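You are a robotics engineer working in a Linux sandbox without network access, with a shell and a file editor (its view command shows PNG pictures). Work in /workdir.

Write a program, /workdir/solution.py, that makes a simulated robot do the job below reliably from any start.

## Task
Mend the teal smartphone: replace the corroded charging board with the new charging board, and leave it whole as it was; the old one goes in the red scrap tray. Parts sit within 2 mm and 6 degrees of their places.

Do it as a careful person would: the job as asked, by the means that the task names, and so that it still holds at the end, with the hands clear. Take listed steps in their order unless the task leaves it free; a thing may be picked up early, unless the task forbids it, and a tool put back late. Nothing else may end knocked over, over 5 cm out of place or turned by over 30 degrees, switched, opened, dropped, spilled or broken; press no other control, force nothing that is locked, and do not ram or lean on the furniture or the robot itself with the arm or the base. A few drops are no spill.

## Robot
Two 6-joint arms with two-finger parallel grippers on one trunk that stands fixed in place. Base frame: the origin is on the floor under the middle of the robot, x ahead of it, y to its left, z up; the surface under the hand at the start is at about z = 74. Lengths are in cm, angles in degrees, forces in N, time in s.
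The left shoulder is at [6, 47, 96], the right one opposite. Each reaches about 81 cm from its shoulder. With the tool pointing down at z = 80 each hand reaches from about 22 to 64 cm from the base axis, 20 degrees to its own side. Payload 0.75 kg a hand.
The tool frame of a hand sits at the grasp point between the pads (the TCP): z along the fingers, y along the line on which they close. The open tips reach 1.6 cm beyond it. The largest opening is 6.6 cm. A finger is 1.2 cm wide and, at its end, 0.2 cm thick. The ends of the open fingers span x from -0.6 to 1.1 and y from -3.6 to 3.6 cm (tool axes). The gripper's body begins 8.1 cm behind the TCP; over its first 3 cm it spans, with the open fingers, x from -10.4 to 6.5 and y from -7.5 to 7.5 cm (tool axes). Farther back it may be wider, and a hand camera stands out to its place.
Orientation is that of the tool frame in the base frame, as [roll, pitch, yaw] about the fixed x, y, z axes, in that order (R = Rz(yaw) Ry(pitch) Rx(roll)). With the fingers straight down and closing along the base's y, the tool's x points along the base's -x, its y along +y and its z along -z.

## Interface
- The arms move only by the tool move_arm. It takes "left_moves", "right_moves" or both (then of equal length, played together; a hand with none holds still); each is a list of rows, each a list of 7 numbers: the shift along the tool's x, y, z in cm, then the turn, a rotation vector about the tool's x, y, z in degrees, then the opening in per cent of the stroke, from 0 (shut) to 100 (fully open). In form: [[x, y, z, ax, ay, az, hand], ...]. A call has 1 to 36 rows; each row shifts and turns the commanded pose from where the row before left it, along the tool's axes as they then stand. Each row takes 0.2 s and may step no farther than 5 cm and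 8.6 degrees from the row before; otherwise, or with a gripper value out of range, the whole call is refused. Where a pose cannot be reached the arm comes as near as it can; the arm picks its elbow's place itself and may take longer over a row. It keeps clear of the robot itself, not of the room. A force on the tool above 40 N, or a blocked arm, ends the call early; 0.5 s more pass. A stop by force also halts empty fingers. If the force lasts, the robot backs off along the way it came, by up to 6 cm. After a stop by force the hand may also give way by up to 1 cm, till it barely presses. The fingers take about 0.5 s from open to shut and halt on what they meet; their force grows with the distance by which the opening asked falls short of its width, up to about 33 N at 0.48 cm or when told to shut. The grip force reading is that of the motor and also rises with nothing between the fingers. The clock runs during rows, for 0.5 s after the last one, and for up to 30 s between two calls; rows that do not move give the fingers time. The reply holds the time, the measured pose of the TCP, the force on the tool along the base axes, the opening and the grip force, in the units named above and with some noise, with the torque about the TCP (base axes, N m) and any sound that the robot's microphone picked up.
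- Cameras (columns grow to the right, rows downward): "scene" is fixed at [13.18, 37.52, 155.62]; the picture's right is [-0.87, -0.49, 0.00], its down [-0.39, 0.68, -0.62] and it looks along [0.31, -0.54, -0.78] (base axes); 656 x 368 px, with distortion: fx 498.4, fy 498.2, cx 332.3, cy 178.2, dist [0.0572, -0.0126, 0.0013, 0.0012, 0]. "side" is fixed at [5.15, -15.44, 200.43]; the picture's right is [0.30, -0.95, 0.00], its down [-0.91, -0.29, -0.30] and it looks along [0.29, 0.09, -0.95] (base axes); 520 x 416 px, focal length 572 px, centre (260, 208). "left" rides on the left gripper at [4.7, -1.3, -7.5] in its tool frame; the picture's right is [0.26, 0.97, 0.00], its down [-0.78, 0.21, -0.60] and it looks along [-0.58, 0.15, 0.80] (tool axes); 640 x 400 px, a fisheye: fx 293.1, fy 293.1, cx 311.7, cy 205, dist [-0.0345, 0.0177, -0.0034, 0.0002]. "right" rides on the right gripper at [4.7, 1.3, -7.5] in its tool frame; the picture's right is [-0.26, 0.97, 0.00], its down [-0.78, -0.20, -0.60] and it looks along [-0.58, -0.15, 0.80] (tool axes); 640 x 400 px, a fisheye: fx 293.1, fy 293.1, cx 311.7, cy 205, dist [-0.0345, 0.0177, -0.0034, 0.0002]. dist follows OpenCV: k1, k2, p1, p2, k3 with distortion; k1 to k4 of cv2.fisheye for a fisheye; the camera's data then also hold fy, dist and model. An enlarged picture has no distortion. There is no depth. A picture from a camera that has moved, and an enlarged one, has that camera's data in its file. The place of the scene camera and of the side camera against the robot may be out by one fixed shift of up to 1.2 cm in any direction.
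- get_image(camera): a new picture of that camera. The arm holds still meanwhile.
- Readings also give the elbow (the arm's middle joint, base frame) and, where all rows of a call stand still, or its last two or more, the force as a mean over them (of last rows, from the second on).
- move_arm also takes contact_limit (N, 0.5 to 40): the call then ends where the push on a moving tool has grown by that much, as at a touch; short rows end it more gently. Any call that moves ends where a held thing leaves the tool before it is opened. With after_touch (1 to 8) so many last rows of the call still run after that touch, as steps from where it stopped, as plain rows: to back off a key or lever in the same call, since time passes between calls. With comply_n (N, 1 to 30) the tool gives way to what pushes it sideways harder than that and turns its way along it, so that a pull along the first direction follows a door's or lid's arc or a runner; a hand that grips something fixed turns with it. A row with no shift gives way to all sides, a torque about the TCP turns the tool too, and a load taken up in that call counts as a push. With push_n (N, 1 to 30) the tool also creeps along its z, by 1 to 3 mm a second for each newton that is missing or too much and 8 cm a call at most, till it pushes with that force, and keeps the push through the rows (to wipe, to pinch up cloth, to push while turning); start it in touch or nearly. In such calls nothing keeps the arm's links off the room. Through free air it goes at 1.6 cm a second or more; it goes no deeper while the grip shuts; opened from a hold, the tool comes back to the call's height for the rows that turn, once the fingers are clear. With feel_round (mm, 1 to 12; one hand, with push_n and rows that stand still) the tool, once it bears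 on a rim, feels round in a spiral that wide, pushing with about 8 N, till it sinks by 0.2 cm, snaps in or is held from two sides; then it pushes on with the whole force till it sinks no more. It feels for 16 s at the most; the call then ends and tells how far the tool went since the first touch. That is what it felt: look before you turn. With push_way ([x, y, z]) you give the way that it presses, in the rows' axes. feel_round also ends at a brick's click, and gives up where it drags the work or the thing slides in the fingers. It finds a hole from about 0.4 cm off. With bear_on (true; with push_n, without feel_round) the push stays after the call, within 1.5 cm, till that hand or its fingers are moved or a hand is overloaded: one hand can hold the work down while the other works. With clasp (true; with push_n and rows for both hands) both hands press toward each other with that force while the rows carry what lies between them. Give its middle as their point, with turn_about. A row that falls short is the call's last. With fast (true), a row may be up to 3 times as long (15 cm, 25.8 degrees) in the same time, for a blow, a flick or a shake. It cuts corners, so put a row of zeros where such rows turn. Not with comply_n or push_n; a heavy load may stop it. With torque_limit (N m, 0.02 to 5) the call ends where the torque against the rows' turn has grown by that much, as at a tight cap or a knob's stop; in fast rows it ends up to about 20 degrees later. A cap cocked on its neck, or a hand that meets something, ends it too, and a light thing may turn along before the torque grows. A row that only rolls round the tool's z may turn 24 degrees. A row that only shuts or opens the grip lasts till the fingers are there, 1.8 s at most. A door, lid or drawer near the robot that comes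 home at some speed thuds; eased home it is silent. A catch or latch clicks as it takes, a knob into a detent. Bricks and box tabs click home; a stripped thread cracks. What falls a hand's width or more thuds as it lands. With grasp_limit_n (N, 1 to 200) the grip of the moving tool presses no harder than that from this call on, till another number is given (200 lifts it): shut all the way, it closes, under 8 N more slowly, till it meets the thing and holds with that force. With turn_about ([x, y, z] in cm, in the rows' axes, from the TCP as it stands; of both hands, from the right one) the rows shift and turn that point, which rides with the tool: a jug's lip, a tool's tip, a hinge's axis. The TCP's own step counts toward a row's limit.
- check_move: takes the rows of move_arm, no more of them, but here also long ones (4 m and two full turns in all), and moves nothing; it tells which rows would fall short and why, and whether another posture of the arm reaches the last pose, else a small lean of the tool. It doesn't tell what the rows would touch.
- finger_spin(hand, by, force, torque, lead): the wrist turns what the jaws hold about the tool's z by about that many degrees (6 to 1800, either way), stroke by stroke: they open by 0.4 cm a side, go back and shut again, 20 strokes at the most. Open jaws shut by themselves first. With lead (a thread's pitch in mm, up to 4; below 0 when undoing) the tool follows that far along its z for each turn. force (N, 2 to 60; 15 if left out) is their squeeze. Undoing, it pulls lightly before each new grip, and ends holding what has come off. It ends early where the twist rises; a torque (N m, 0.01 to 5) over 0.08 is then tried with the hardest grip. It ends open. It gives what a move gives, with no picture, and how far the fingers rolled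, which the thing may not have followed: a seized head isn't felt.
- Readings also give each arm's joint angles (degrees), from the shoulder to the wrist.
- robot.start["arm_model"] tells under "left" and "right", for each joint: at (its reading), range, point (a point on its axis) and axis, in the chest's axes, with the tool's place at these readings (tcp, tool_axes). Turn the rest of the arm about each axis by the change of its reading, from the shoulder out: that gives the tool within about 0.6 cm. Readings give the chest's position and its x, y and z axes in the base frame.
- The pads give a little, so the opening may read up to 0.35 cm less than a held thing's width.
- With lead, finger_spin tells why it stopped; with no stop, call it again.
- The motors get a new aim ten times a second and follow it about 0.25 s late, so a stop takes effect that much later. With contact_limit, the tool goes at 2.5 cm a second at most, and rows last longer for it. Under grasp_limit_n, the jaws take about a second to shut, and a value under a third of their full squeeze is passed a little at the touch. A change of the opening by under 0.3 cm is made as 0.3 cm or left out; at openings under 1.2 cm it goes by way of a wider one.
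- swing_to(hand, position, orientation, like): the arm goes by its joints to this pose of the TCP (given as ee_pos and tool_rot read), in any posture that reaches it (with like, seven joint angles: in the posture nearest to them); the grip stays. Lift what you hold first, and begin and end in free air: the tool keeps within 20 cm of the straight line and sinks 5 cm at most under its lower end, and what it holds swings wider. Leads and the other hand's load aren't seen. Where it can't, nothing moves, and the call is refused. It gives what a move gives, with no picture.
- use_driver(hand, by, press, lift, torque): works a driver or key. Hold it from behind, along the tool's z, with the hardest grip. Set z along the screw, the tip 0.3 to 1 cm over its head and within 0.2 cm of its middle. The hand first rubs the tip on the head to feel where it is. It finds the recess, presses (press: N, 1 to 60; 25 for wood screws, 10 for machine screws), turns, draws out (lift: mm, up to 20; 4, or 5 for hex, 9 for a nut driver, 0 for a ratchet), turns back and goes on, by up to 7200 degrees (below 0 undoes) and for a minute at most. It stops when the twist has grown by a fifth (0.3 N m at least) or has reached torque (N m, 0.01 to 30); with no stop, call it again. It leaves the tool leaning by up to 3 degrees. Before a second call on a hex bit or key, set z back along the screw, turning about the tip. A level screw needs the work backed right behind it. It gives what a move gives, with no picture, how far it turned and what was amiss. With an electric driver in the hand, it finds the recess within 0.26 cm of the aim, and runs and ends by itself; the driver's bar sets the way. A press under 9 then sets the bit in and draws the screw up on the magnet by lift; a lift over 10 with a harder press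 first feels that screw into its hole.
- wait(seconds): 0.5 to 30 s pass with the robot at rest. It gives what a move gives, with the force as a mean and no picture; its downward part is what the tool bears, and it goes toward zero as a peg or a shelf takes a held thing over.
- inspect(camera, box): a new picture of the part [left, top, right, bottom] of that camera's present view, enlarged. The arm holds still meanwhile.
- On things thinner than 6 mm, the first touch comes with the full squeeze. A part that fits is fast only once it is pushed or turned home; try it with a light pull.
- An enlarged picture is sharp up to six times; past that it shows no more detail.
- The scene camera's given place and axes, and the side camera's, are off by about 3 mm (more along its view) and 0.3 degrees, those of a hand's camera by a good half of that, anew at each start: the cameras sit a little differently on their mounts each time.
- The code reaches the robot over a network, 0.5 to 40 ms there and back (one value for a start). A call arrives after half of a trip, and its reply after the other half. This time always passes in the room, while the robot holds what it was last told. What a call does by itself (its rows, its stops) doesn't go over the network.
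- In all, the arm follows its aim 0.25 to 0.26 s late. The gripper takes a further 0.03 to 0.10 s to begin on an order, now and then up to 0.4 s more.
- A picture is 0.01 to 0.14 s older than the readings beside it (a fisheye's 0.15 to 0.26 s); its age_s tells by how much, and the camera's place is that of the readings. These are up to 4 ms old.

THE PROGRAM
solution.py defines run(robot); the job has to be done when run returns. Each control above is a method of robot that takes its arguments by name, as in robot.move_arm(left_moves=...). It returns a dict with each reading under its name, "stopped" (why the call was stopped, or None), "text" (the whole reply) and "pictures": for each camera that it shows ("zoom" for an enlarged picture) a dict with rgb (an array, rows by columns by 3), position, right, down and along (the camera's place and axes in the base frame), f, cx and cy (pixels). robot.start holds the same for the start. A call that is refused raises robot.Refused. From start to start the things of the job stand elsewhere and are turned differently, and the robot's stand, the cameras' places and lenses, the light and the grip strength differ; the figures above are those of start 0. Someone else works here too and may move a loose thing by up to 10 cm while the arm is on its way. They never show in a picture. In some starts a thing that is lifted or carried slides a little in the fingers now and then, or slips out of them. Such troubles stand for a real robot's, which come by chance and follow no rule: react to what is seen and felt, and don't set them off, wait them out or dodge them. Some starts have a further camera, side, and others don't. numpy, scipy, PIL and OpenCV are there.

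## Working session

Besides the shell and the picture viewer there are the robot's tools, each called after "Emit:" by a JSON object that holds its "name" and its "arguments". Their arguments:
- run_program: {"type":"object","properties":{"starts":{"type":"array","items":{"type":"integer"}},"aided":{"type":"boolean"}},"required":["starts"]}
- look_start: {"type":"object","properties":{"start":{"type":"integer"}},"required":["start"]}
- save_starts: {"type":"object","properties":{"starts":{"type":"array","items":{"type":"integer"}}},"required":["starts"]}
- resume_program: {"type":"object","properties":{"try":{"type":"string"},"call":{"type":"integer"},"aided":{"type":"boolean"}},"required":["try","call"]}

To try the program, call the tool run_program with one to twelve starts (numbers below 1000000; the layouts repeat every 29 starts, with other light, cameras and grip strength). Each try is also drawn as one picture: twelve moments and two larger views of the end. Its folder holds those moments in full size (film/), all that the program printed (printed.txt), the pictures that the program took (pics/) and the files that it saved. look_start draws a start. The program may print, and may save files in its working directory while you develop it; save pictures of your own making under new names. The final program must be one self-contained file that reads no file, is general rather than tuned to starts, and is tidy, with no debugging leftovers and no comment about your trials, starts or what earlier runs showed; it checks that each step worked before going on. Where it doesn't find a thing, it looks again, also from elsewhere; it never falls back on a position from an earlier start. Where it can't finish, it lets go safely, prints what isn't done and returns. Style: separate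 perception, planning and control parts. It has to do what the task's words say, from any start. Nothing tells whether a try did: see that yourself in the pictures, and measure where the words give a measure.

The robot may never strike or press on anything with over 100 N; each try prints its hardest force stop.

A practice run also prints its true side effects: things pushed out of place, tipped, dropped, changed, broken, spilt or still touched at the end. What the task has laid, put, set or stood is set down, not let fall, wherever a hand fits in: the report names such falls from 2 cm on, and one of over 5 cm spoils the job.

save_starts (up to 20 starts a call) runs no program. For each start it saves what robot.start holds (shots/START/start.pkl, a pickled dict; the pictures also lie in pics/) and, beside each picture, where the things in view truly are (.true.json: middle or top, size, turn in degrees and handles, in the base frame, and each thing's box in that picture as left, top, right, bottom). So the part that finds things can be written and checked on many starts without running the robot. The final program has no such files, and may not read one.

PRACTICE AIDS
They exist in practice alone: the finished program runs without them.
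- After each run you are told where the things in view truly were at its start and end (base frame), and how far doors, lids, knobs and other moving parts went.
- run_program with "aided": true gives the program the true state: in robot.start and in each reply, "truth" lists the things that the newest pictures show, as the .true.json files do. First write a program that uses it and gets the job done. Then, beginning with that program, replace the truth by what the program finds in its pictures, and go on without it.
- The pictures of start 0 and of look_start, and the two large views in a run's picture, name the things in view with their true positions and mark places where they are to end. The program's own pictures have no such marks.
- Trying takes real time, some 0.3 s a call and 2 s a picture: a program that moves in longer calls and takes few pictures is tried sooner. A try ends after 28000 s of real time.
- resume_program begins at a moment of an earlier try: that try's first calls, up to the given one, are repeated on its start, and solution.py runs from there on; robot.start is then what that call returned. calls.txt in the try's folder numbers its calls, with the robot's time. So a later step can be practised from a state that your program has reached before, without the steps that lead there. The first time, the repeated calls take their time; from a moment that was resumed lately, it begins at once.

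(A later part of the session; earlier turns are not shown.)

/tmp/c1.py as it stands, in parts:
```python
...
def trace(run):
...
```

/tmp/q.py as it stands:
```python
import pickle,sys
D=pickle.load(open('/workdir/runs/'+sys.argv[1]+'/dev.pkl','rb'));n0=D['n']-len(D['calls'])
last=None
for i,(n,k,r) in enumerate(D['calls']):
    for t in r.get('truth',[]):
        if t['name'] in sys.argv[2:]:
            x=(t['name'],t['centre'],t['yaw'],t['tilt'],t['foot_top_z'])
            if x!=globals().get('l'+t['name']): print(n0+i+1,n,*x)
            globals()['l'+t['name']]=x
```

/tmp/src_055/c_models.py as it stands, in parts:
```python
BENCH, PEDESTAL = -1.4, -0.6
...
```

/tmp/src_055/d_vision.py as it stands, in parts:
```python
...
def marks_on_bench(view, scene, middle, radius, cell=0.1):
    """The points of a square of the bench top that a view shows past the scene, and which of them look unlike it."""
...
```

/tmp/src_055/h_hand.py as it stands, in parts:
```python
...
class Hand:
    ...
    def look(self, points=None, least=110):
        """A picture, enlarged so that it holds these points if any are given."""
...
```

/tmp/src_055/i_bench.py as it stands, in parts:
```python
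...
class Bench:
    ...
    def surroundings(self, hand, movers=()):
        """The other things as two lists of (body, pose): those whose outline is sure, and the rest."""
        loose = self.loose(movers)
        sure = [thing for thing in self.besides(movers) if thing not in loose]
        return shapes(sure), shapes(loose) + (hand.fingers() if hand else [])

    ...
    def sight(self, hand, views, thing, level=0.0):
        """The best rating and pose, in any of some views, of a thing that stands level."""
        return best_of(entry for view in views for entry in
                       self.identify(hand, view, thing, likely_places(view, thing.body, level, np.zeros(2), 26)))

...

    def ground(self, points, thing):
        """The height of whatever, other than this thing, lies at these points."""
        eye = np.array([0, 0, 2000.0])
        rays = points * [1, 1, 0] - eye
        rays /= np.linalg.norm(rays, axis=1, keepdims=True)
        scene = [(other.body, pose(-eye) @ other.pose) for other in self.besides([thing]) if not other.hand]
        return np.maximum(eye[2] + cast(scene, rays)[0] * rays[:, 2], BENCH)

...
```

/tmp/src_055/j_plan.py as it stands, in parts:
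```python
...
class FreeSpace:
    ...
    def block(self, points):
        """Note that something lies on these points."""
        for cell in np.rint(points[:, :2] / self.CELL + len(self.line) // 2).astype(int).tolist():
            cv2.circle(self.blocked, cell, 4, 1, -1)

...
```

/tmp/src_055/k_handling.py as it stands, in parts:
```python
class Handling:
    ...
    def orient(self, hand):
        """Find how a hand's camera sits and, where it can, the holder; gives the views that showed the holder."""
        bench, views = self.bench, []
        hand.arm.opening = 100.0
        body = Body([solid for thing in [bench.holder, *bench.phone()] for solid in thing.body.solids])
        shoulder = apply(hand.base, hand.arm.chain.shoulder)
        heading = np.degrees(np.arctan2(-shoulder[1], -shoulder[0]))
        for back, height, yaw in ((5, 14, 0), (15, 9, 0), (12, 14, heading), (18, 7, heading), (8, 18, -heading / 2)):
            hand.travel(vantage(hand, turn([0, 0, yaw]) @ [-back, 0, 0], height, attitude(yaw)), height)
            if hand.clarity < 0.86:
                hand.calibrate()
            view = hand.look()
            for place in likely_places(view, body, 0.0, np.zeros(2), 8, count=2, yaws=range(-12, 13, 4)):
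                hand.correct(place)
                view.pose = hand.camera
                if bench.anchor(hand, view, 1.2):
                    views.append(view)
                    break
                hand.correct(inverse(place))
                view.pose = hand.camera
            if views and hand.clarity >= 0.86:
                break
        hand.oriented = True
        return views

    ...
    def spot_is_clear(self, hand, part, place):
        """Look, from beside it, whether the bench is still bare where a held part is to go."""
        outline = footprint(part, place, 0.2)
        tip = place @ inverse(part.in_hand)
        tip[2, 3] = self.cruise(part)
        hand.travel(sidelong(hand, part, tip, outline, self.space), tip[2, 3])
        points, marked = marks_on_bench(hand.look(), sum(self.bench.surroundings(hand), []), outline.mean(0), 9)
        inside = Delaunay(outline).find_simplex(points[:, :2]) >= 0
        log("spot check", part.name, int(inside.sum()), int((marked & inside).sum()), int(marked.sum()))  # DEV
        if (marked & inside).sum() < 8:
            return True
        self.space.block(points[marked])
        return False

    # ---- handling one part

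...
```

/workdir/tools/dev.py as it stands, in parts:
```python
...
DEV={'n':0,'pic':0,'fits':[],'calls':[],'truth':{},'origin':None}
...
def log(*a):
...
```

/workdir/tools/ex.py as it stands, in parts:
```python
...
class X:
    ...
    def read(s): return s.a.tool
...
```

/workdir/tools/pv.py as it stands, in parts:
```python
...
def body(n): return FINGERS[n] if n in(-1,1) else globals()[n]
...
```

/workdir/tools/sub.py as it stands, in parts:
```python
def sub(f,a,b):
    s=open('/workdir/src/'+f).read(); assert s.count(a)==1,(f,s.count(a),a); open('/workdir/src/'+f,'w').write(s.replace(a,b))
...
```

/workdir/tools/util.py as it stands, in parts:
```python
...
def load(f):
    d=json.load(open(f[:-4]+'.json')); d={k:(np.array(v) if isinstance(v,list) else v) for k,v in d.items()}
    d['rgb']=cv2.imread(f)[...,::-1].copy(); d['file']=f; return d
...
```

```bash
cd /workdir; sed -n '/===== 3/,$p' runs/055_start2070/out.txt | cut -c1-200 | head -50; python3 /tmp/q.py 055_start2070 "connector guard" | tail -5; cat tools/pv.py
```

```text
===== 3 take out the connector guard call 86 real 206 cpu 23
93 pick connector guard 0.65 [ 0.01 -0.02 -0.62] | r tip [-5.03 -0.55  1.58] F [2. 2. 5.] gap 2.25 off [ 0.8 -0.3]
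98 pick connector guard 0.0 [-0.04 -0.01 -0.11] | r tip [-5.02 -0.6   1.07] F [-6. -6. -0.] gap 2.25 off [-0.4  0.2]
103 pick connector guard 0.0 [ 0.02 -0.   -0.05] | r tip [-5.01 -0.55  1.01] F [-7. -8.  1.] gap 2.25 off [0.2 0.1]
104 relaxed [ 0.03  0.02 -0.09]
105 grip 0 0 0.6 [ 0.05 -0.   -0.1 ] | r tip [-5.01 -0.52  1.06] F [-5. -5.  1.] gap 1.57 off [-0.3  0.3]
106   !! ['heard: pop'] None
106 lift 0.45 [0.   0.03 0.36]
107 lift 1.0 [0.05 0.07 0.98]
109   !! ['stopped in row 22 (right hand): the held thing left the tool; the commanded pose is now the measured one'] stopped in row 22 (right hand): the held thing left the tool; the commanded pose i
109 TROUBLE the right arm stopped in row 22 (right hand): the held thing left the tool; the commanded pose is now the measured one
118 search connector guard [-24.   8.   7.] yaw 180.0 0.2 [ 2.41 -0.36  1.07] 0.33 None
120 search connector guard [-24.   8.   7.] yaw 180.0 0.19 [-8.85 13.24 -1.2 ] 0.33 None
122 search connector guard [-24.   8.   7.] yaw 180.0 0.16 [-8.85 10.49 -1.2 ] 0.33 None
133 search connector guard [-18.   0.   7.] yaw 180.0 0.16 [-8.39 -8.45 -0.7 ] 0.33 None
141 search connector guard [  3. -12.   7.] yaw 180.0 0.17 [ -2.99 -23.01  -1.2 ] 0.33 None
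143 search connector guard [  3. -12.   7.] yaw 180.0 0.16 [ -4.28 -22.99  -1.2 ] 0.33 None
160 calibrate 0.79 [-0.02 -0.02 -0.12]
165 calibrate 0.96 [ 0.  0. -0.]
170 TROUBLE the connector guard is not to be seen
188 search connector guard [-12.   8.   7.] yaw 180.0 0.28 [-16.13  13.97  -1.2 ] 0.33 None
204 search connector guard [  0. -16.   7.] yaw 180.0 0.19 [ -1.37 -23.58  -1.2 ] 0.33 None
206 search connector guard [  0. -16.   7.] yaw 180.0 0.19 [ -0.  -23.6  -1.2] 0.33 None
219 TROUBLE the connector guard is not to be seen
243 search connector guard [  3. -12.   7.] yaw 180.0 0.18 [ -1.71 -23.29  -1.2 ] 0.33 None
260 TROUBLE the connector guard is not to be seen
278 search connector guard [-12.   8.   7.] yaw 180.0 0.2 [-16.31  13.8   -1.2 ] 0.33 None
305 TROUBLE the connector guard is not to be seen
344 TROUBLE the connector guard is not to be seen
362 search connector guard [-12.   8.   7.] yaw 180.0 0.22 [-16.22  13.85  -1.2 ] 0.33 None
389 TROUBLE the connector guard is not to be seen
FAILED Traceback (most recent call last):
  File "solution.py", line 2284, in run
    job.attempt(step,*args) if hasattr(job,'attempt') else step(*args)
    ~~~~~~~~~~~^^^^^^^^^^^^
  File "solution.py", line 2141, in attempt
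    return step(*arguments)
  File "solution.py", line 2069, in take_out
    self.find(part)
    ~~~~~~~~~^^^^^^
  File "solution.py", line 2031, in find
    self.search(part)
    ~~~~~~~~~~~^^^^^^
  File "solution.py", line 1616, in search
    raise Trouble(f"the {thing.name} is not to be seen")
<run_path>.Trouble: the connector guard is not to be seen

   T guard -16.8,14.6,-1.2 y140 t180 z-1.4
34 get_image connector guard [43.8, -5.1, 76.4] -90.0 0 [76.2, 76.6]
106 move_arm connector guard [43.8, -5.1, 76.7] -90.0 0 [76.5, 76.9]
107 move_arm connector guard [43.8, -5.0, 77.3] -90.0 1 [77.1, 77.5]
108 move_arm connector guard [43.8, -5.1, 77.6] -90.0 0 [77.4, 77.8]
109 move_arm connector guard [32.0, 10.1, 74.2] 50.0 180 [74.0, 74.4]
"""pv.py RUN call[:fit] ... : pictures of calls, with the overlay of a fit"""
exec(open('/workdir/tools/dv.py').read())
def pics(d):
    D=pickle.load(open(d+'/dev.pkl','rb'));n0=D['n']-len(D['calls'])
    cs=[n0+i+1 for i,c in enumerate(D['calls']) if c[0] in('inspect','get_image')]
    fs=[f for f in sorted(glob.glob(d+'/pics/*.png'),key=lambda f:int(os.path.basename(f).split('_')[0])) if not os.path.basename(f).startswith('000_')]
    return D,dict(zip(cs,fs[len(fs)-len(cs):]))
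def body(n): return FINGERS[n] if n in(-1,1) else globals()[n]
def replay(D,F,k):
    f=D['fits'][k];v=View(load(F[f['call']]));v.pose=f['pose'];L=lambda key:[(body(n),p) for n,p in f[key] if n!='?']
    return v,f,L('movers'),L('others'),L('vague')
def drawn(v,mv,ot,vg,M,gain=1.3):
    c=inverse(v.pose);sc=[(b,c@M@p) for b,p in mv]+[(b,c@p) for b,p in ot+vg]
    return overlay(v,sc,range(len(mv)),vague=list(range(len(mv)+len(ot),len(sc))),gain=gain)
if __name__=='__main__' and len(sys.argv)>2:
    d='/workdir/runs/'+sys.argv[1];D,F=pics(d);ims=[]
    for a in sys.argv[2:]:
        if a[0]=='f':
            v,f,mv,ot,vg=replay(D,F,int(a[1:]));im=drawn(v,mv,ot,vg,f['motion']);a+=' c%d'%f['call']
        else: im=(255*(cv2.imread(F[int(a)])/255.)**(1/1.3)).astype(np.uint8)
        cv2.putText(im,a,(5,22),0,0.8,(0,255,255),2);ims.append(im)
    n=len(ims);w=600 if n<7 else 450;c=min(n,3) if n<7 else 4
    ims=[cv2.resize(i,(w,int(w*i.shape[0]/i.shape[1])),interpolation=cv2.INTER_AREA) for i in ims];h=max(i.shape[0] for i in ims)
    ims=[np.pad(i,((0,h-i.shape[0]),(0,0),(0,0))) for i in ims];ims+=[ims[0]*0]*(-n%c)
    cv2.imwrite('/workdir/view/a.png',np.concatenate([np.concatenate(ims[i:i+c],1) for i in range(0,len(ims),c)],0))
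```

```bash
cd /workdir; sed -n '1,100p' runs/055_start2073/out.txt | grep -v "pick\|lift" | cut -c1-170; python3 tools/pv.py 055_start2073 75 109 144 179 182 16
```

```text
===== 0 look over the bench call 0 real 0 cpu 0
9     fit#8 -1 r0.6 0.62/464 [-0.   -0.12  0.22] [ 0.1  0.1 -0. ] 0.0s
9 calibrate 0.62 [-0.   -0.12  0.22]
14 calibrate 0.98 [ 0.01  0.   -0.02]
16 survey ribbed mat 0.88 [  1.08 -14.4    0.04] yaw 0.1
16 survey scrap tray 1.0 [ 5.3  14.2  -0.05] yaw 89.7
16 survey new board 0.79 [-0.85 12.54 -0.6 ] yaw 0.1
16 spot back cover [-14.5    0.    -0.92] 90.0 1
16 spot battery [-12.5   10.25  -1.14] 0.0 1
16 spot charging coil [-15.25  -9.25  -1.12] 90.0 1
16 spot link cable [-14.    15.75  -1.15] 0.0 1
16 spot connector guard [-17.25   9.    -1.2 ] 90.0 1
16 spot loudspeaker [-5.25 19.75 -1.05] 0.0 1
   T frame 0,0,0.6 y0 t0 z0.0 | cover 0,0,0.9 y0 t0 z0.5 | tray 4.7,14,-0.3 y0 t0 z-1.4
===== 1 take out the back cover call 16 real 162 cpu 32
33 relaxed [ 0.01  0.01 -0.03]
34 grip 0 0 0.8 [-0.    0.01  0.03] | l tip [-1.5   0.01  0.72] F [ 5. -7.  1.] gap 5.71 off [-0.8  0.2]
35   !! ['heard: pop'] None
40 spot check back cover 6711 0 0
44 set back cover -0.01 | l tip [-14.51  -1.31  -1.16] F [-2.  5. 12.] gap 5.71 off [1.2 0.2]
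50 resembles back cover 0.91
50 lies back cover [-14.55   0.18  -0.91] 90.12 0.15
   T new -5.8,12.5,-0.1 y0 t0 z-0.3 | cover -14.5,0.3,-0.9 y90 t0 z-1.4 | battery -0.9,0,0.6 y0 t0 z0.4 | coil -0.8,0,0.8 y0 t0 z0.6 | cable -1,-0.8,0.5 y0 t0 z0.3 | old 
===== 2 take out the charging coil call 50 real 216 cpu 34
68 relaxed [ 0.12  0.12 -0.01]
69 grip 0 0 0.8 [0.07 0.07 0.01] | l tip [-0.86  0.07  0.79] F [-2.  2. -0.] gap 4.97 off [-0.9  0.1]
75 spot check charging coil 3192 0 24
79 set charging coil 0.06 | l tip [-15.15  -9.35  -1.17] F [-1.  2.  7.] gap 4.97 off [0.6 0.2]
85 resembles charging coil 0.95
85 lies charging coil [-15.16  -9.37  -1.11] 89.91 0.41
   T coil -15.1,-9.2,-1.1 y90 t0 z-1.4 | spk -5,1.6,0.8 y0 t0 z0.4 | guard -5,-0.6,1 y0 t0 z0.8
===== 3 take out the connector guard call 85 real 262 cpu 36
103 relaxed [ 0.04 -0.05  0.04]
104   !! ['heard: pop'] None
104 grip 0 0 0.6 [ 0.05 -0.01  0.03] | l tip [-5.01 -0.51  0.93] F [ 6. -8. -0.] gap 1.58 off [-1.5  0.2]
109 spot check connector guard 925 296 1901
109 spot connector guard [-8.  20.  -1.2] 90.0 1
112 spot check connector guard 925 0 5618
117 set connector guard -0.03 | l tip [-8.18 20.1  -1.3 ] F [-3.  1. 16.] gap 1.58 off [1.6 0.2]
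123 resembles connector guard 0.9
123 lies connector guard [-8.18 20.19 -1.11] 90.11 0.01
   T cover -13.9,9.1,-0.9 y90 t0 z-1.4 | guard -8.2,20.2,-1.2 y90 t0 z-1.4
===== 4 take out the loudspeaker call 123 real 317 cpu 38
137 relaxed [-0.02 -0.01 -0.06]
138 grip 0 0 0.6 [-0.06 -0.07 -0.07] | l tip [-4.91  1.47  0.92] F [ 1. -4. -0.] gap 1.39 off [-0.9  0.1]
144 spot check loudspeaker 665 0 5557
149 set loudspeaker -0.08 | l tip [-5.31 19.89 -1.  ] F [-7.  4. 15.] gap 1.39 off [1.8 0. ]
155 resembles loudspeaker 0.82
155 lies loudspeaker [-5.31 20.05 -1.11] 0.37 0.02
   T spk -5.4,20,-1 y0 t0 z-1.4
===== 5 take out the battery call 155 real 354 cpu 40
172 relaxed [ 0.08  0.16 -0.05]
173 grip 0 0 0.8 [ 0.06 -0.01 -0.02] | l tip [-0.95  0.    0.66] F [ 12. -13.   0.] gap 4.28 off [-0.7  0.2]
179 spot check battery 3732 2906 5434
179 spot battery [-12.5   11.25  -1.14] 0.0 1
182 spot check battery 3929 3116 5324
182 spot battery [-12.5   11.25  -1.14] 0.0 1
185 spot check battery 3860 3143 5318
185 spot battery [-12.5   11.25  -1.14] 0.0 1
188 spot check battery 3956 3158 5369
188 spot battery [-12.5   11.25  -1.14] 0.0 1
191 spot check battery 3906 3164 5340
191 spot battery [-12.5   11.25  -1.14] 0.0 1
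194 spot check battery 3937 3161 5387
194 TROUBLE no bare place is to be found for the battery
198 spot check battery 3962 3114 5310
198 spot battery [-12.5   11.25  -1.14] 0.0 1
201 spot check battery 3960 3114 5338
201 spot battery [-12.5   11.25  -1.14] 0.0 1
204 spot check battery 3953 3114 5340
204 spot battery [-12.5   11.25  -1.14] 0.0 1
207 spot check battery 3941 3125 5315
207 spot battery [-12.5   11.25  -1.14] 0.0 1
210 spot check battery 3927 3154 5351
210 spot battery [-12.5   11.25  -1.14] 0.0 1
213 spot check battery 3929 3148 5374
213 TROUBLE no bare place is to be found for the battery
```

View /workdir/view/a.png

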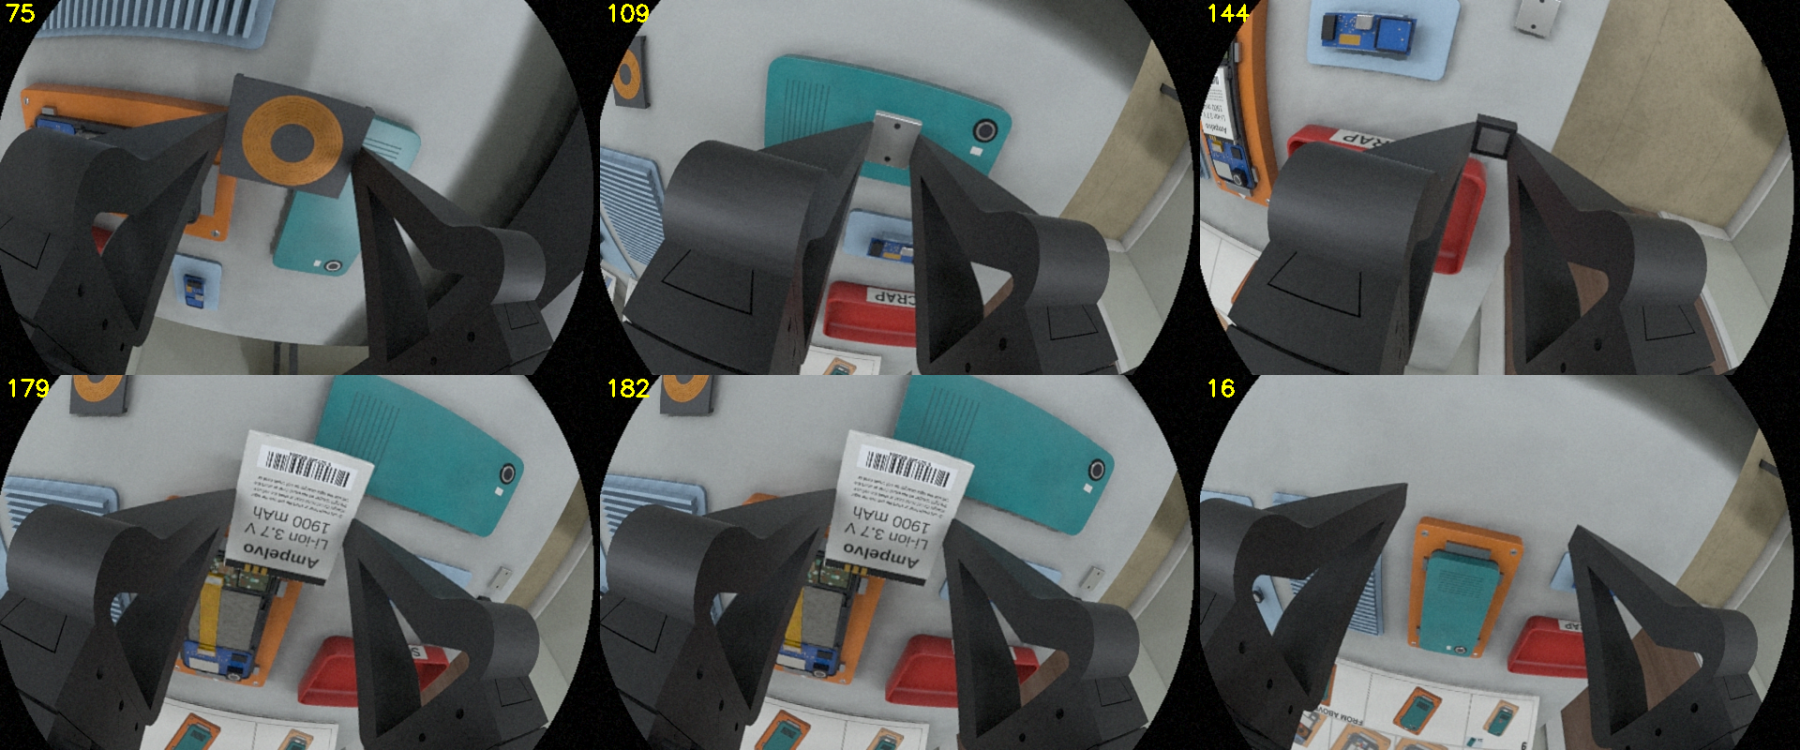

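```bash
cd /workdir; cat tools/dv.py | head -40; cat tools/sub.py; sed -n '/===== 12/,/===== 13/p;/===== 3/,/===== 4/p' runs/055_start2071/out.txt | cut -c1-190 | head -90
```

```text
import sys,glob,os,json,pickle
sys.path.insert(0,'/workdir/tools')
from util import load,last,mont
for f in sorted(glob.glob('/workdir/src/[a-y]_*.py')): exec(compile(open(f).read(),f,'exec'))
np.set_printoptions(precision=3,suppress=True,linewidth=200)
def overlay(view,scene,targets,vague=(),gain=1.0,scale=1.0):
    im=(255*(view.rgb[...,::-1]/255.)**(1/gain)).astype(np.uint8).copy()
    if scale!=1: im=cv2.resize(im,None,fx=scale,fy=scale,interpolation=cv2.INTER_CUBIC)
    e=Edges(view,scene,targets,np.eye(4),0.05,limit=4000,vague=vague)
    if e.count:
        pl,s=e.nearest(np.zeros(e.count),1.0)
        for p,a,b in zip(e.pixels,pl,s):
            cv2.circle(im,tuple(int(round(x)) for x in ((p+0.5)*scale-0.5)*16),16,(0,255,0) if abs(a)<1.5 and b>0.3 else (0,0,255),-1,cv2.LINE_AA,4)
    return im
def top(view,frame,z,xr,yr,s=60,grid=1.0,gain=1.0):
    xs=np.arange(xr[0],xr[1],1/s);ys=np.arange(yr[1],yr[0],-1/s)
    X,Y=np.meshgrid(xs,ys);P=np.stack([X,Y,np.full_like(X,z)],-1)
    u=view.project(apply(frame,P)).astype(np.float32)
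    im=cv2.remap(view.rgb,u[...,0],u[...,1],cv2.INTER_CUBIC)[...,::-1].copy()
    if gain!=1: im=(255*(im/255.)**(1/gain)).astype(np.uint8)
    if grid:
        o=im.copy()
        gx=np.arange(np.ceil(xr[0]/grid)*grid,xr[1],grid);gy=np.arange(np.ceil(yr[0]/grid)*grid,yr[1],grid)
        for x in gx: k=int(round((x-xr[0])*s)); cv2.line(o,(k,0),(k,im.shape[0]),(0,255,255),1)
        for y in gy: k=int(round((yr[1]-y)*s)); cv2.line(o,(0,k),(im.shape[1],k),(0,255,255),1)
        im=cv2.addWeighted(im,0.75,o,0.25,0)
        for x in gx: cv2.putText(im,f'{x:.3g}' if abs(x)>1e-6 else '0',(int(round((x-xr[0])*s))+1,10),0,0.38,(0,255,255))
        for y in gy: cv2.putText(im,f'{y:.3g}' if abs(y)>1e-6 else '0',(0,int(round((yr[1]-y)*s))-2),0,0.38,(0,255,255))
    return im
def mount0(side):
    s=1 if side=='right' else -1
    R=np.c_[[-0.2555*s,0.9668,0],[-0.776,-0.205*s,-0.5965],[-0.5765,-0.1525*s,0.8026]]
    return pose([4.7,1.3*s,-7.5],Rotation.from_matrix(R).as_matrix())
def fing(mount,gap): return [(FINGERS[s],inverse(mount)@pose([0,s*gap/2,0])) for s in(-1,1)]
def resample(body,like,spacing):
    out=[np.zeros((0,3))]
    for s,t in zip(body.solids,like.solids):
        for (a,b),(c,d) in zip(s.edges,t.edges):
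            n=max(1,int(np.linalg.norm(d-c)/spacing)); out.append(a+np.outer((np.arange(n)+0.5)/n,b-a))
    return np.concatenate(out)
def sub(f,a,b):
    s=open('/workdir/src/'+f).read(); assert s.count(a)==1,(f,s.count(a),a); open('/workdir/src/'+f,'w').write(s.replace(a,b))
def between(f,a,b,new):
    s=open('/workdir/src/'+f).read(); i=s.index(a); j=s.index(b,i+1) if b else len(s); open('/workdir/src/'+f,'w').write(s[:i]+new+s[j:])
===== 3 take out the connector guard call 75 real 224 cpu 35
84 pick connector guard 0.65 [ 0.11 -0.07 -0.72] | l tip [-5.06 -0.48  1.72] F [-6.  6.  1.] gap 2.27 off [-0.2  0.3]
89 pick connector guard 0.0 [0.03 0.03 0.02] | l tip [-4.97 -0.57  0.98] F [-2.  2. -4.] gap 2.27 off [-1.3  0.2]
90 relaxed [ 0.02  0.04 -0.02]
91   !! ['heard: pop'] None
91 grip 5 0 0.6 [-0.    0.04 -0.16] | l tip [-4.96 -0.6   1.16] F [-14.  13.   0.] gap 1.58 off [-1.1  0.5]
92 lift 0.45 [-0.12  0.11  0.31]
93 lift 1.0 [0.02 0.17 0.89]
97 spot check connector guard 925 0 0
101 set connector guard -0.08 | l tip [-17.96  -6.39  -1.12] F [-7. 13. 11.] gap 1.58 off [1.1 0.2]
107 resembles connector guard 0.92
107 lies connector guard [-17.99  -6.34  -1.06] 90.36 0.01
   T battery -0.9,-0.1,0.6 y0 t0 z0.4 | guard -18.1,-6.4,-1.2 y90 t0 z-1.4
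===== 4 take out the loudspeaker call 107 real 270 cpu 36
===== 12 fit the connector guard call 431 real 737 cpu 54
435 resembles connector guard 0.92
441 resembles connector guard 0.94
441 pick connector guard 0.65 [-0.08 -0.12 -0.66] | l tip [-17.98  -6.38  -0.43] F [-1.  3.  1.] gap 3.08 off [-0.7  0.1]
443 touch -0.04 | l tip [-17.99  -6.19  -1.29] F [-1.  3. 11.] gap 3.08 off [1.  0.2]
446 eased 0.02 [0.   0.03 0.14] | l tip [-18.    -6.18  -1.27] F [ 2. -5. -6.] gap 3.08 off [-1.4  0.1]
447 grip 5 0 1.4 [-0.02  0.04  0.16] | l tip [-17.98  -6.17  -1.29] F [ 11. -23.  -0.] gap 1.58 off [-1.4  0.1]
448 lift 0.45 [-0.1   0.17  0.34]
449 lift 1.0 [-0.09  0.27  0.78]
451   !! ['stopped in row 10 (left hand): the held thing left the tool; the commanded pose is now the measured one'] stopped in row 10 (left hand): the held thing left the tool; the commande
451 TROUBLE the left arm stopped in row 10 (left hand): the held thing left the tool; the commanded pose is now the measured one
461 search connector guard [-15.  -4.   7.] yaw 180.0 0.16 [-7.68 -9.05 -1.2 ] 0.33 None
469 search connector guard [-18.  -4.   7.] yaw 180.0 0.41 [-8.51 -9.77 -1.2 ] 1.08 [-3.7  -8.69 -2.09] yaw 5.9
   T guard -8.9,-9.8,-1 y5 t14 z-1.4
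473 resembles connector guard 0.0
473 close up 1.1 [-4.11 -8.78 -2.17] yaw 4.7 0.49
473 TROUBLE the connector guard is not where it was
477 resembles connector guard 0.92
481 resembles connector guard 0.83
481 pick connector guard 0.65 [-0.01  0.06 -0.72] | l tip [-9.04 -9.85 -0.34] F [-2.  3.  5.] gap 3.1 off [0.9 0.2]
485 touch 0.87 | l tip [-8.95 -9.86 -0.34] F [-8. 13. 21.] gap 2.99 off [2.7 0. ]
486 TROUBLE the fingers do not come down beside the connector guard
490 resembles connector guard 0.92
495 resembles connector guard 0.82
495 pick connector guard 0.65 [-0.03  0.04 -0.68] | l tip [-9.06 -9.82 -0.35] F [-1.  1.  5.] gap 3.11 off [0.7 0.2]
499   !! ['stopped in row 3 (left hand): the force on the tool passed its limit at 40 N (the readings are from after the stop); the commanded pose is now the measured one'] stopped in row 3 
499 TROUBLE the left arm stopped in row 3 (left hand): the force on the tool passed its limit at 40 N (the readings are from after the stop); the commanded pose is now the measured one
503 resembles connector guard 0.74
507 resembles connector guard 0.67
507 pick connector guard 0.65 [ 0.05 -0.01 -0.8 ] | l tip [ -9.05 -10.04  -0.33] F [-14.  19.   6.] gap 3.1 off [ 1.  -0.4]
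511 touch 0.92 | l tip [ -8.81 -10.18  -0.36] F [-2.  3. 18.] gap 3.02 off [ 2.8 -0.3]
512 TROUBLE the fingers do not come down beside the connector guard
518 calibrate 0.78 [ 0.09 -0.22  0.23]
523 calibrate 0.95 [ 0.01 -0.01  0.01]
529 resembles connector guard 0.84
535 resembles connector guard 0.79
535 pick connector guard 0.65 [ 0.01 -0.04 -0.63] | r tip [-8.77 -9.97 -0.44] F [-1. -1.  1.] gap 3.4 off [ 0.7 -0.8]
538 touch -0.29 | r tip [ -8.9  -10.15  -1.52] F [-7. -9. 14.] gap 3.35 off [ 2.5 -0.7]
541 eased 0.05 [ 0.3  -0.16  0.11] | r tip [ -8.89 -10.18  -1.47] F [14. 17. -4.] gap 3.38 off [-0.1 -1. ]
545 touch 0.0 | r tip [ -8.72 -10.04  -1.51] F [ -9. -10.  11.] gap 3.37 off [ 2.2 -0.7]
550 eased 0.03 [0.09 0.06 0.12] | r tip [-8.67 -9.94 -1.48] F [12. 16.  0.] gap 3.37 off [ 0.2 -0.9]
551 grip 0 1 1.4 [0.07 0.13 0.11] | r tip [-8.66 -9.87 -1.47] F [12. 14.  0.] gap 1.89 off [ 0.3 -1. ]
552 lift 0.45 [-0.1  -0.09  0.49]
553 lift 1.0 [-0.09 -0.1   0.96]
553 spot connector guard [-19.5  -6.5  -1.2] 90.0 2
557 spot check connector guard 1517 0 0
562 set connector guard -0.19 | r tip [-19.58  -6.69  -1.54] F [ 0. -1. 11.] gap 1.89 off [ 2.2 -0.2]
568 resembles connector guard 0.9
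568 lies connector guard [-19.61  -6.69  -1.06] 89.11 0.0
574 resembles connector guard 0.91
578 resembles connector guard 0.93
578 pick connector guard 0.65 [ 0.    0.12 -0.6 ] | l tip [-19.6   -6.42  -0.5 ] F [-4.  8.  4.] gap 3.1 off [ 1.1 -0.4]
581 touch -0.08 | l tip [-19.6   -6.41  -1.34] F [-2.  4. 13.] gap 3.04 off [ 2.  -0.3]
584 eased 0.01 [0.1  0.11 0.15] | l tip [-19.64  -6.41  -1.33] F [  6. -11.  -6.] gap 3.1 off [-0.6 -0.6]
585 grip 5 0 1.4 [0.05 0.13 0.13] | l tip [-19.59  -6.39  -1.31] F [  6. -12.  -1.] gap 1.58 off [-0.6 -0.7]
586 lift 0.45 [ 0.08 -0.19  0.75]
590 slide -0.13
592 seat connector guard [ 0.12 -0.01  0.12  0.03  0.19  0.36] ~ [-0.07 -0.11  1.58]
596 seat connector guard [ 0.12 -0.01  0.12  0.01  0.21  0.19] ~ [-0.03 -0.01  0.63]
600 seat connector guard [ 0.12 -0.01  0.12  0.    0.23  0.09] ~ [-0.03  0.02  0.27] ~ [-0.05  0.03  0.25]
607 side 90.0 1 [-0.04 -0.09  0.  ] -0.64 0.02
610 side 180.0 2 [-0.02  0.02  0.  ] -0.38 0.01
610 check connector guard True 0.0 ~ [ 0.   -0.02  0.1 ]
   T guard -5,-0.5,1.1 y0 t0 z0.9
617 press 5 [-0.05  0.09  0.09] | l tip [-4.75 -0.46  1.33] F [-9.  9.  7.] gap 0.0 off [ 1.6 -0.2]
618   !! ['heard: snap'] None
618 bear 1.5 | l tip [-4.74 -0.47  1.21] F [-12.  13.  15.] gap 0.0 off [2.3 0.3]
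618 pressed [-0.04  0.08 -0.03]
   T guard -5,-0.6,1 y-1 t0 z0.8
===== 13 fit the charging coil call 619 real 1019 cpu 84
```

```bash
cd /workdir; python3 - <<'E'
exec(open('tools/sub.py').read())
sub('i_bench.py','''    def ground(self, points, thing):''','''    def trace(self, hand, view):
        """Note where a view shows the tray and the wide parts that were laid aside, as someone may have moved them."""
        for thing in [self.tray, *self.stack]:
            if thing.wide and not (thing.hand or thing.over_holder):
                score, place = self.sight(hand, [view], thing, BENCH - thing.body.low[2])
                log("trace", thing.name, score, place)  # DEV
                if score > 0.55:
                    thing.place, thing.lost = place, False

    def ground(self, points, thing):''')
sub('k_handling.py','''        points, marked = marks_on_bench(hand.look(), sum(self.bench.surroundings(hand), []), outline.mean(0), 9)
''','''        view = hand.look()
        points, marked = marks_on_bench(view, sum(self.bench.surroundings(hand), []), outline.mean(0), 9)
''')
sub('k_handling.py','''        self.space.block(points[marked])
        return False
''','''        self.space.block(points[marked])
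        self.bench.trace(hand, view)
        return False
''')
E
echo '{"resume":"055_start2073/s3.pkl","stop":7}' > dev.json; tools/mk.sh; python3 tools/pv.py 055_start2070 189 279 363 188 278 111
```

```text
Traceback (most recent call last):
  File "/workdir/tools/pv.py", line 20, in <module>
    else: im=(255*(cv2.imread(F[int(a)])/255.)**(1/1.3)).astype(np.uint8)
                              ~^^^^^^^^
KeyError: 189
```

Emit:
{"name": "resume_program", "arguments": {"try": "055_start2073", "call": 85, "aided": true}}

```text
start 2073: the program ran to its end; ended at 281 s after 144 calls; force stops 0; side effects: none; picture: runs/056_start2073/film.png
truly, at the start (base frame, cm): new charging board middle [38.0, 18.0, 75.3], turned -90.0 degrees; smartphone frame middle [43.8, 5.5, 76.0], turned -90.0 degrees; teal back cover middle [43.8, 5.5, 76.3], turned -90.0 degrees; scrap top [48.5, 19.5, 74.4], turned -90.0 degrees; red scrap tray middle [48.5, 19.5, 75.1], turned -90.0 degrees; display module middle [40.5, -21.2, 75.3], turned -90.0 degrees; round loudspeaker middle [51.0, -21.2, 75.4], turned -90.0 degrees
truly, at the end (base frame, cm): new charging board middle [38.0, 18.0, 75.3], turned -90.0 degrees; white battery middle [30.4, 3.4, 74.2], turned -90.0 degrees; square loudspeaker middle [38.3, 25.3, 74.4], turned -91.0 degrees; charging coil middle [28.7, -3.7, 74.3], turned 0.0 degrees; smartphone frame middle [43.8, 5.5, 76.0], turned -90.0 degrees; amber link cable middle [28.7, 25.4, 74.2], turned -91.0 degrees; connector guard middle [35.7, 25.6, 74.2], turned 0.0 degrees; teal back cover middle [29.9, 14.6, 74.5], turned 0.0 degrees; corroded charging board middle [38.8, 5.5, 75.9], turned -90.0 degrees; scrap top [48.5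, 19.5, 74.4], turned -90.0 degrees; red scrap tray middle [48.5, 19.5, 75.1], turned -90.0 degrees; rubber keypad middle [40.5, -38.0, 75.4], turned -90.0 degrees; white torch lamp middle [40.5, -32.0, 75.4], turned -90.0 degrees; earpiece capsule middle [40.5, -27.3, 75.3], turned -90.0 degrees; display module middle [40.5, -21.2, 75.3], turned -90.0 degrees; front housing middle [53.0, -38.0, 75.6], turned -90.0 degrees
```

```bash
cd /workdir; grep "spot\|trace\|TROUBLE" runs/056_start2073/out.txt | cut -c1-150;  python3 tools/pv.py 055_start2070 188 278 362 186 276 112 2>&1 | tail -1; python3 - <<'E'
import pickle
D=pickle.load(open('/workdir/runs/055_start2070/dev.pkl','rb'))
print([(i+1,c[0]) for i,c in enumerate(D['calls']) if c[0] in('inspect','get_image') and 108<i<130])
E
```

```text
112 spot check connector guard 925 295 1945
112 trace scrap tray -0.21 [-23.99   5.36  -0.  ] yaw 102.0
112 trace charging coil -0.21 [12.26 10.25 -2.  ] yaw 1.9
112 trace back cover -0.26 [-8.53  1.93 -1.86] yaw 102.0
112 spot connector guard [-8.  20.  -1.2] 90.0 1
115 spot check connector guard 925 0 5604
146 spot check loudspeaker 665 0 5547
184 spot check battery 3744 2902 5379
184 trace scrap tray -0.33 [ 8.69 -8.8   0.  ] yaw 162.0
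184 trace charging coil 0.15 [25.37 -1.31 -1.95] yaw 72.7
184 trace back cover 1.1 [-13.86   8.84  -1.63] yaw 90.7
184 spot battery [-13.5   -2.25  -1.14] 0.0 1
187 spot check battery 3567 0 0
214 spot link cable [-15.    19.75  -1.15] 0.0 1
218 spot check link cable 2969 0 7012
KeyError: 112
[(113, 'get_image'), (116, 'get_image'), (118, 'inspect'), (120, 'inspect'), (122, 'inspect'), (125, 'get_image'), (128, 'get_image')]
```

```bash
cd /workdir; python3 tools/pv.py 055_start2070 188 278 362 113 116 186 2>&1 | tail -1
```

```text
(no output)
```

View /workdir/view/a.png

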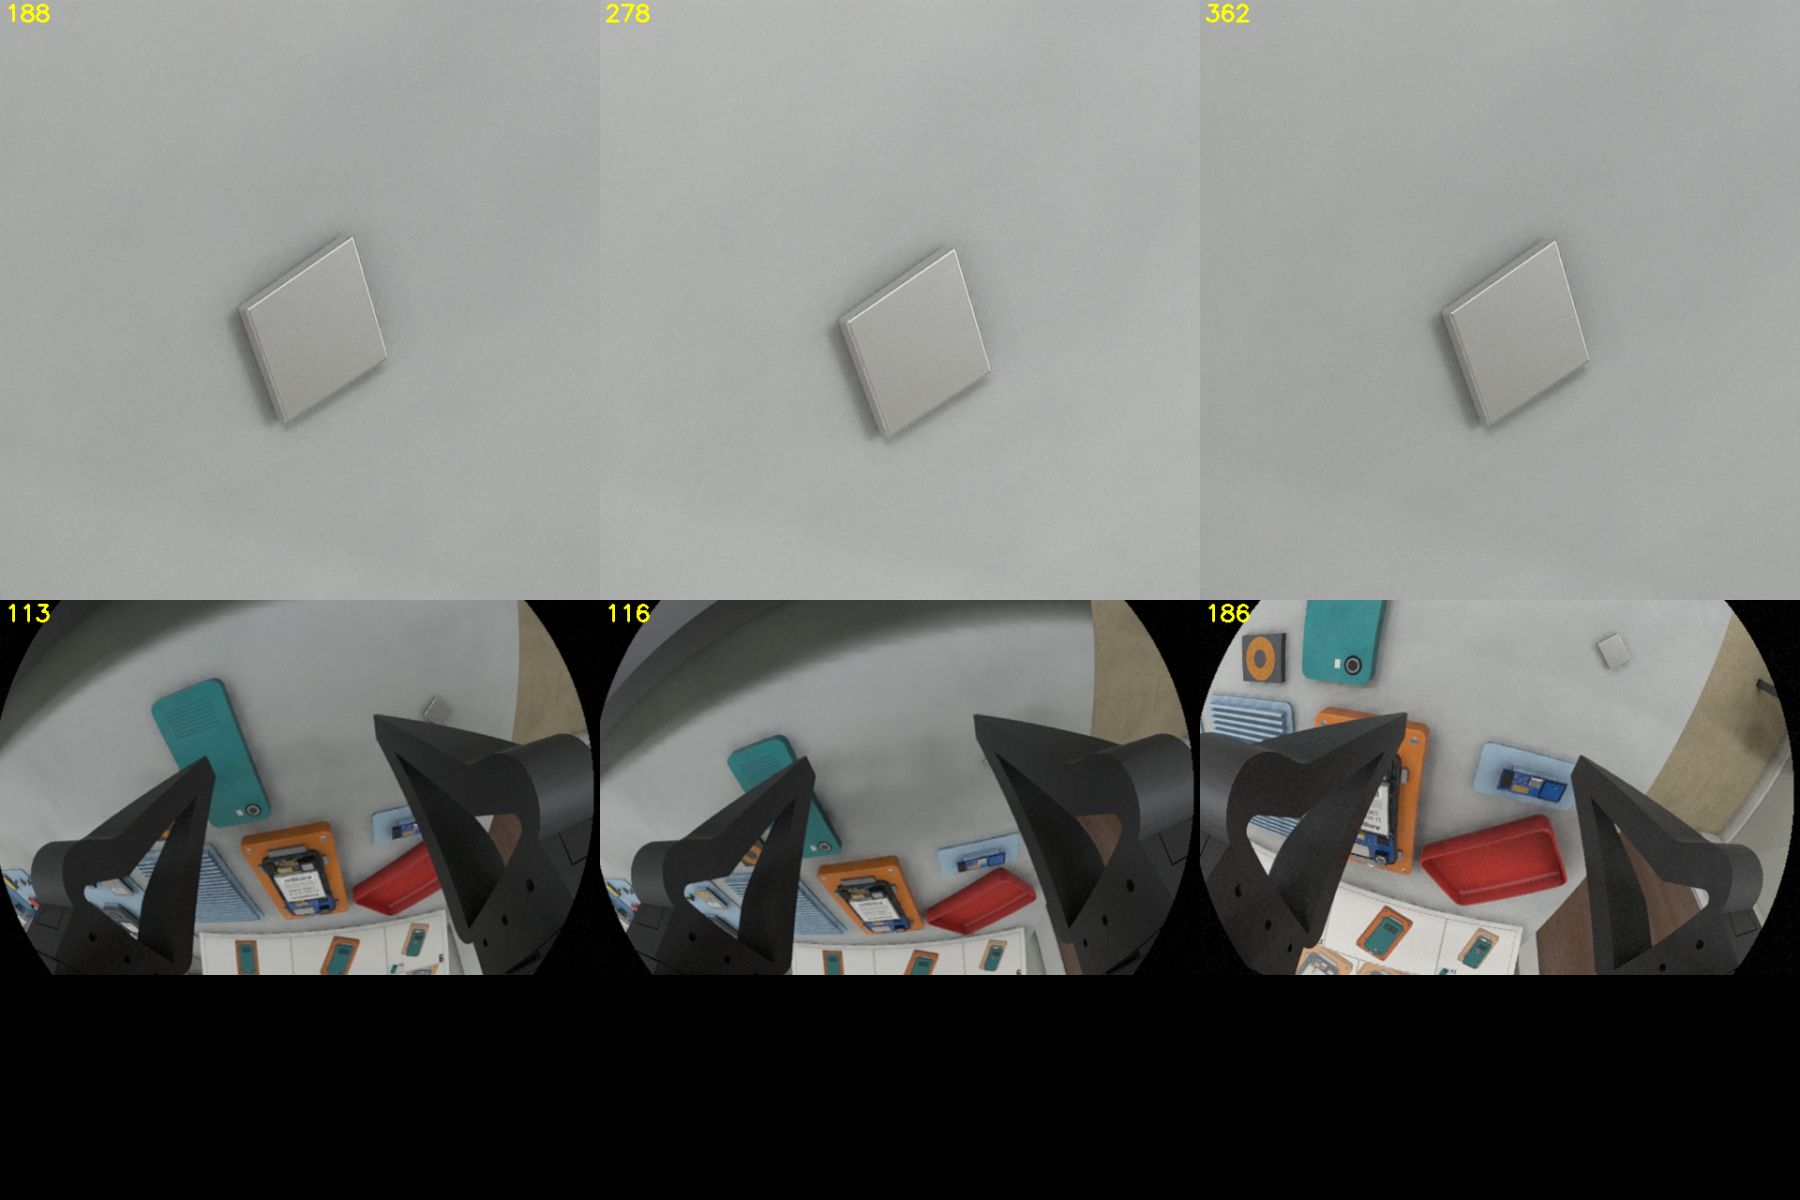

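```bash
cd /workdir; cat tools/drops.py; cat /tmp/real.py; python3 /tmp/real.py 2>&1 | tail -50
```

```text
"""drops.py RUN : true pose of each part after each drop, and what troubles followed"""
import sys,glob,pickle,re,numpy as np
from scipy.spatial.transform import Rotation
FULL={'battery':'white battery','loudspeaker':'square loudspeaker','charging coil':'charging coil','link cable':'amber link cable','connector guard':'connector guard','corroded board':'corroded charging board','back cover':'teal back cover','new board':'new charging board'}
for d in sorted(glob.glob('/workdir/runs/'+sys.argv[1]+'*')):
    D=pickle.load(open(d+'/dev.pkl','rb'));n0=D['n']-len(D['calls']);L=open(d+'/out.txt').read().split('\n');part=None
    for i,l in enumerate(L):
        m=re.match(r'\d+ pick ([a-z ]+) ',l)
        if m: part=m.group(1)
        if 'TROUBLE' in l and('INJECTED' in l or 'left the tool' in l or 'slipped' in l):
            n=int(l.split()[0]);t=next((t for c in D['calls'][n-n0+2:] for t in c[2].get('truth',[]) if t['name']==FULL[part]),None)
            nxt=[];
            for x in L[i+1:]:
                if x.startswith('=====') or 'INJECTED' in x: break
                if 'TROUBLE' in x or 'FAILED' in x: nxt.append('F' if 'FAILED' in x else 't')
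            if t:
                k=[k for k in t if k not in('name','box')]
                if len(sys.argv)>2: print(t);sys.exit()
                R=np.array(t['axes']) if 'axes' in t else None
                print(d.split('/')[-1][4:],n,part,(np.array(t['centre'])-D['origin']).round(1),{k:t[k] for k in t if 'tilt' in k or 'turn' in k},''.join(nxt))
            else: print(d.split('/')[-1][4:],n,part,'not seen',''.join(nxt))
import glob,pickle,re,os,numpy as np
n=0;runs=0
for d in sorted(glob.glob('/workdir/runs/0[2-5][0-9]_start*')):
    if not os.path.exists(d+'/out.txt') or not os.path.exists(d+'/dev.pkl'): continue
    t=open(d+'/out.txt').read()
    if '===== 0' not in t: continue
    runs+=1
    ms=list(re.finditer(r'^(\d+) TROUBLE (.*left the tool.*|.*slipped out.*)$',t,re.M))
    if not ms: continue
    D=pickle.load(open(d+'/dev.pkl','rb'))
    for m in ms:
        c=int(m[1]);step=re.findall(r'===== \d+ (.*?) call',t[:m.start()])[-1]
        key=step.split()[-1] if 'scrap' not in step else 'corroded'
        if 'new board' in step: key='new'
        H=[(i+1,x) for i,(_,_,r) in enumerate(D['calls']) for x in r.get('truth',[]) if key in x['name'] and 'round' not in x['name']]
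        b=[x for i,x in H if i<c];a=[x for i,x in H if c<=i<c+12]
        o=D['origin']
        f=lambda x:f"{(np.array(x['centre'])-o).round(1)} y{x['yaw']+90:.0f} t{x['tilt']}"
        print(d[-13:],step[:22].ljust(22),f(b[-1]) if b and o is not None else '','->',f(a[-1]) if a and o is not None else '','END' if '\nEND' in t else 'FAIL')
print(runs)
s/028_start20 take out the link cabl [-21.7  11.1   2.1] y0 t1 -> [-20.5   8.3  -1.2] y0 t0 FAIL
s/029_start15 fit the link cable     [-0.9 -0.8  0.7] y1 t0 -> [-1.  -0.8  0.7] y0 t0 FAIL
/032_start134 take out the battery   [-0.9  0.   2.2] y0 t2 -> [-0.6  0.1  0.8] y2 t4 FAIL
/038_start154 fit the battery        [-17.2   4.5   2.9] y0 t0 -> [-9.2  2.  -0.1] y3 t22 FAIL
/038_start155 take out the battery   [-1.  -0.1  2.9] y0 t0 -> [-8.4 -1.5  0.4] y0 t14 FAIL
/038_start163 take out the link cabl [-4.9 19.9 -0.1] y0 t2 -> [-4.7 19.9 -1.2] y0 t0 FAIL
/038_start164 take out the charging  [-0.8  0.   1.3] y0 t0 -> [-0.8  0.   0.8] y0 t0 FAIL
/039_start156 take out the connector [-5.1 -0.7  2.6] y0 t0 -> [-19.5   3.5  -1.2] y45 t0 END
/039_start163 put the corroded board [-5.2  0.3  2.7] y0 t1 -> [ 6.4 12.1 -0.8] y5 t0 END
/039_start164 take out the charging  [-0.9 -0.2  1.2] y0 t1 -> [-1.1 -4.4  0. ] y0 t27 END
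041_start2002 put the corroded board [-5.   0.1  3.1] y0 t0 -> [ 3.7 11.5 -0.8] y22 t0 END
041_start2005 take out the charging  [-0.9 -0.2  2.9] y0 t0 -> [-18.3 -27.9  -1.1] y-2 t0 END
041_start2007 take out the connector [-4.9 -0.7  2.3] y0 t0 -> [-9.4  0.5 -1.2] y96 t180 FAIL
041_start2009 fit the charging coil  [-12.3   7.6   2.8] y0 t0 -> [-2.4  1.1  1. ] y-2 t10 END
041_start2011 take out the link cabl [-1.2 -1.   3.2] y1 t1 -> [-20.  -10.3  -1.2] y68 t0 END
042_start2015 take out the connector [-5.  -0.5  2.2] y0 t1 -> [-14.2   8.1  -1.2] y80 t0 END
042_start2020 fit the new board      [-5.1  0.   1.3] y-1 t1 -> [-5.   0.   0.5] y0 t0 END
046_start2028 take out the connector [-5.2 -0.6  2.4] y0 t1 -> [-19.3   4.9  -1.2] y33 t0 FAIL
046_start2029 take out the link cabl [-1.1 -1.1  3.3] y0 t1 -> [-16.3 -11.6  -0.3] y-1 t0 FAIL
052_start2037 take out the battery   [-16.4   2.9   0.1] y1 t1 -> [-16.5   3.8  -1.2] y1 t0 END
052_start2038 take out the battery   [-10.7   0.4   3. ] y0 t0 -> [-11.2  -2.9  -0.3] y0 t17 FAIL
052_start2043 take out the connector [-5.1 -0.5  2.4] y0 t0 -> [-6.   5.  -0.5] y-1 t52 FAIL
054_start2058 take out the connector [-5.  -0.5  2.8] y0 t0 -> [-9.3  1.5 -0.6] y-2 t90 FAIL
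054_start2061 take out the loudspeak [-5.   1.6  2.2] y0 t0 -> [-5.1  5.8 -1. ] y1 t0 END
055_start2070 take out the connector [-5.  -0.6  2.2] y0 t0 -> [-16.8  14.6  -1.2] y140 t180 FAIL
055_start2071 fit the connector guar [-18.2  -6.    2.4] y90 t1 -> [-8.9 -9.8 -1. ] y5 t14 END
157
```

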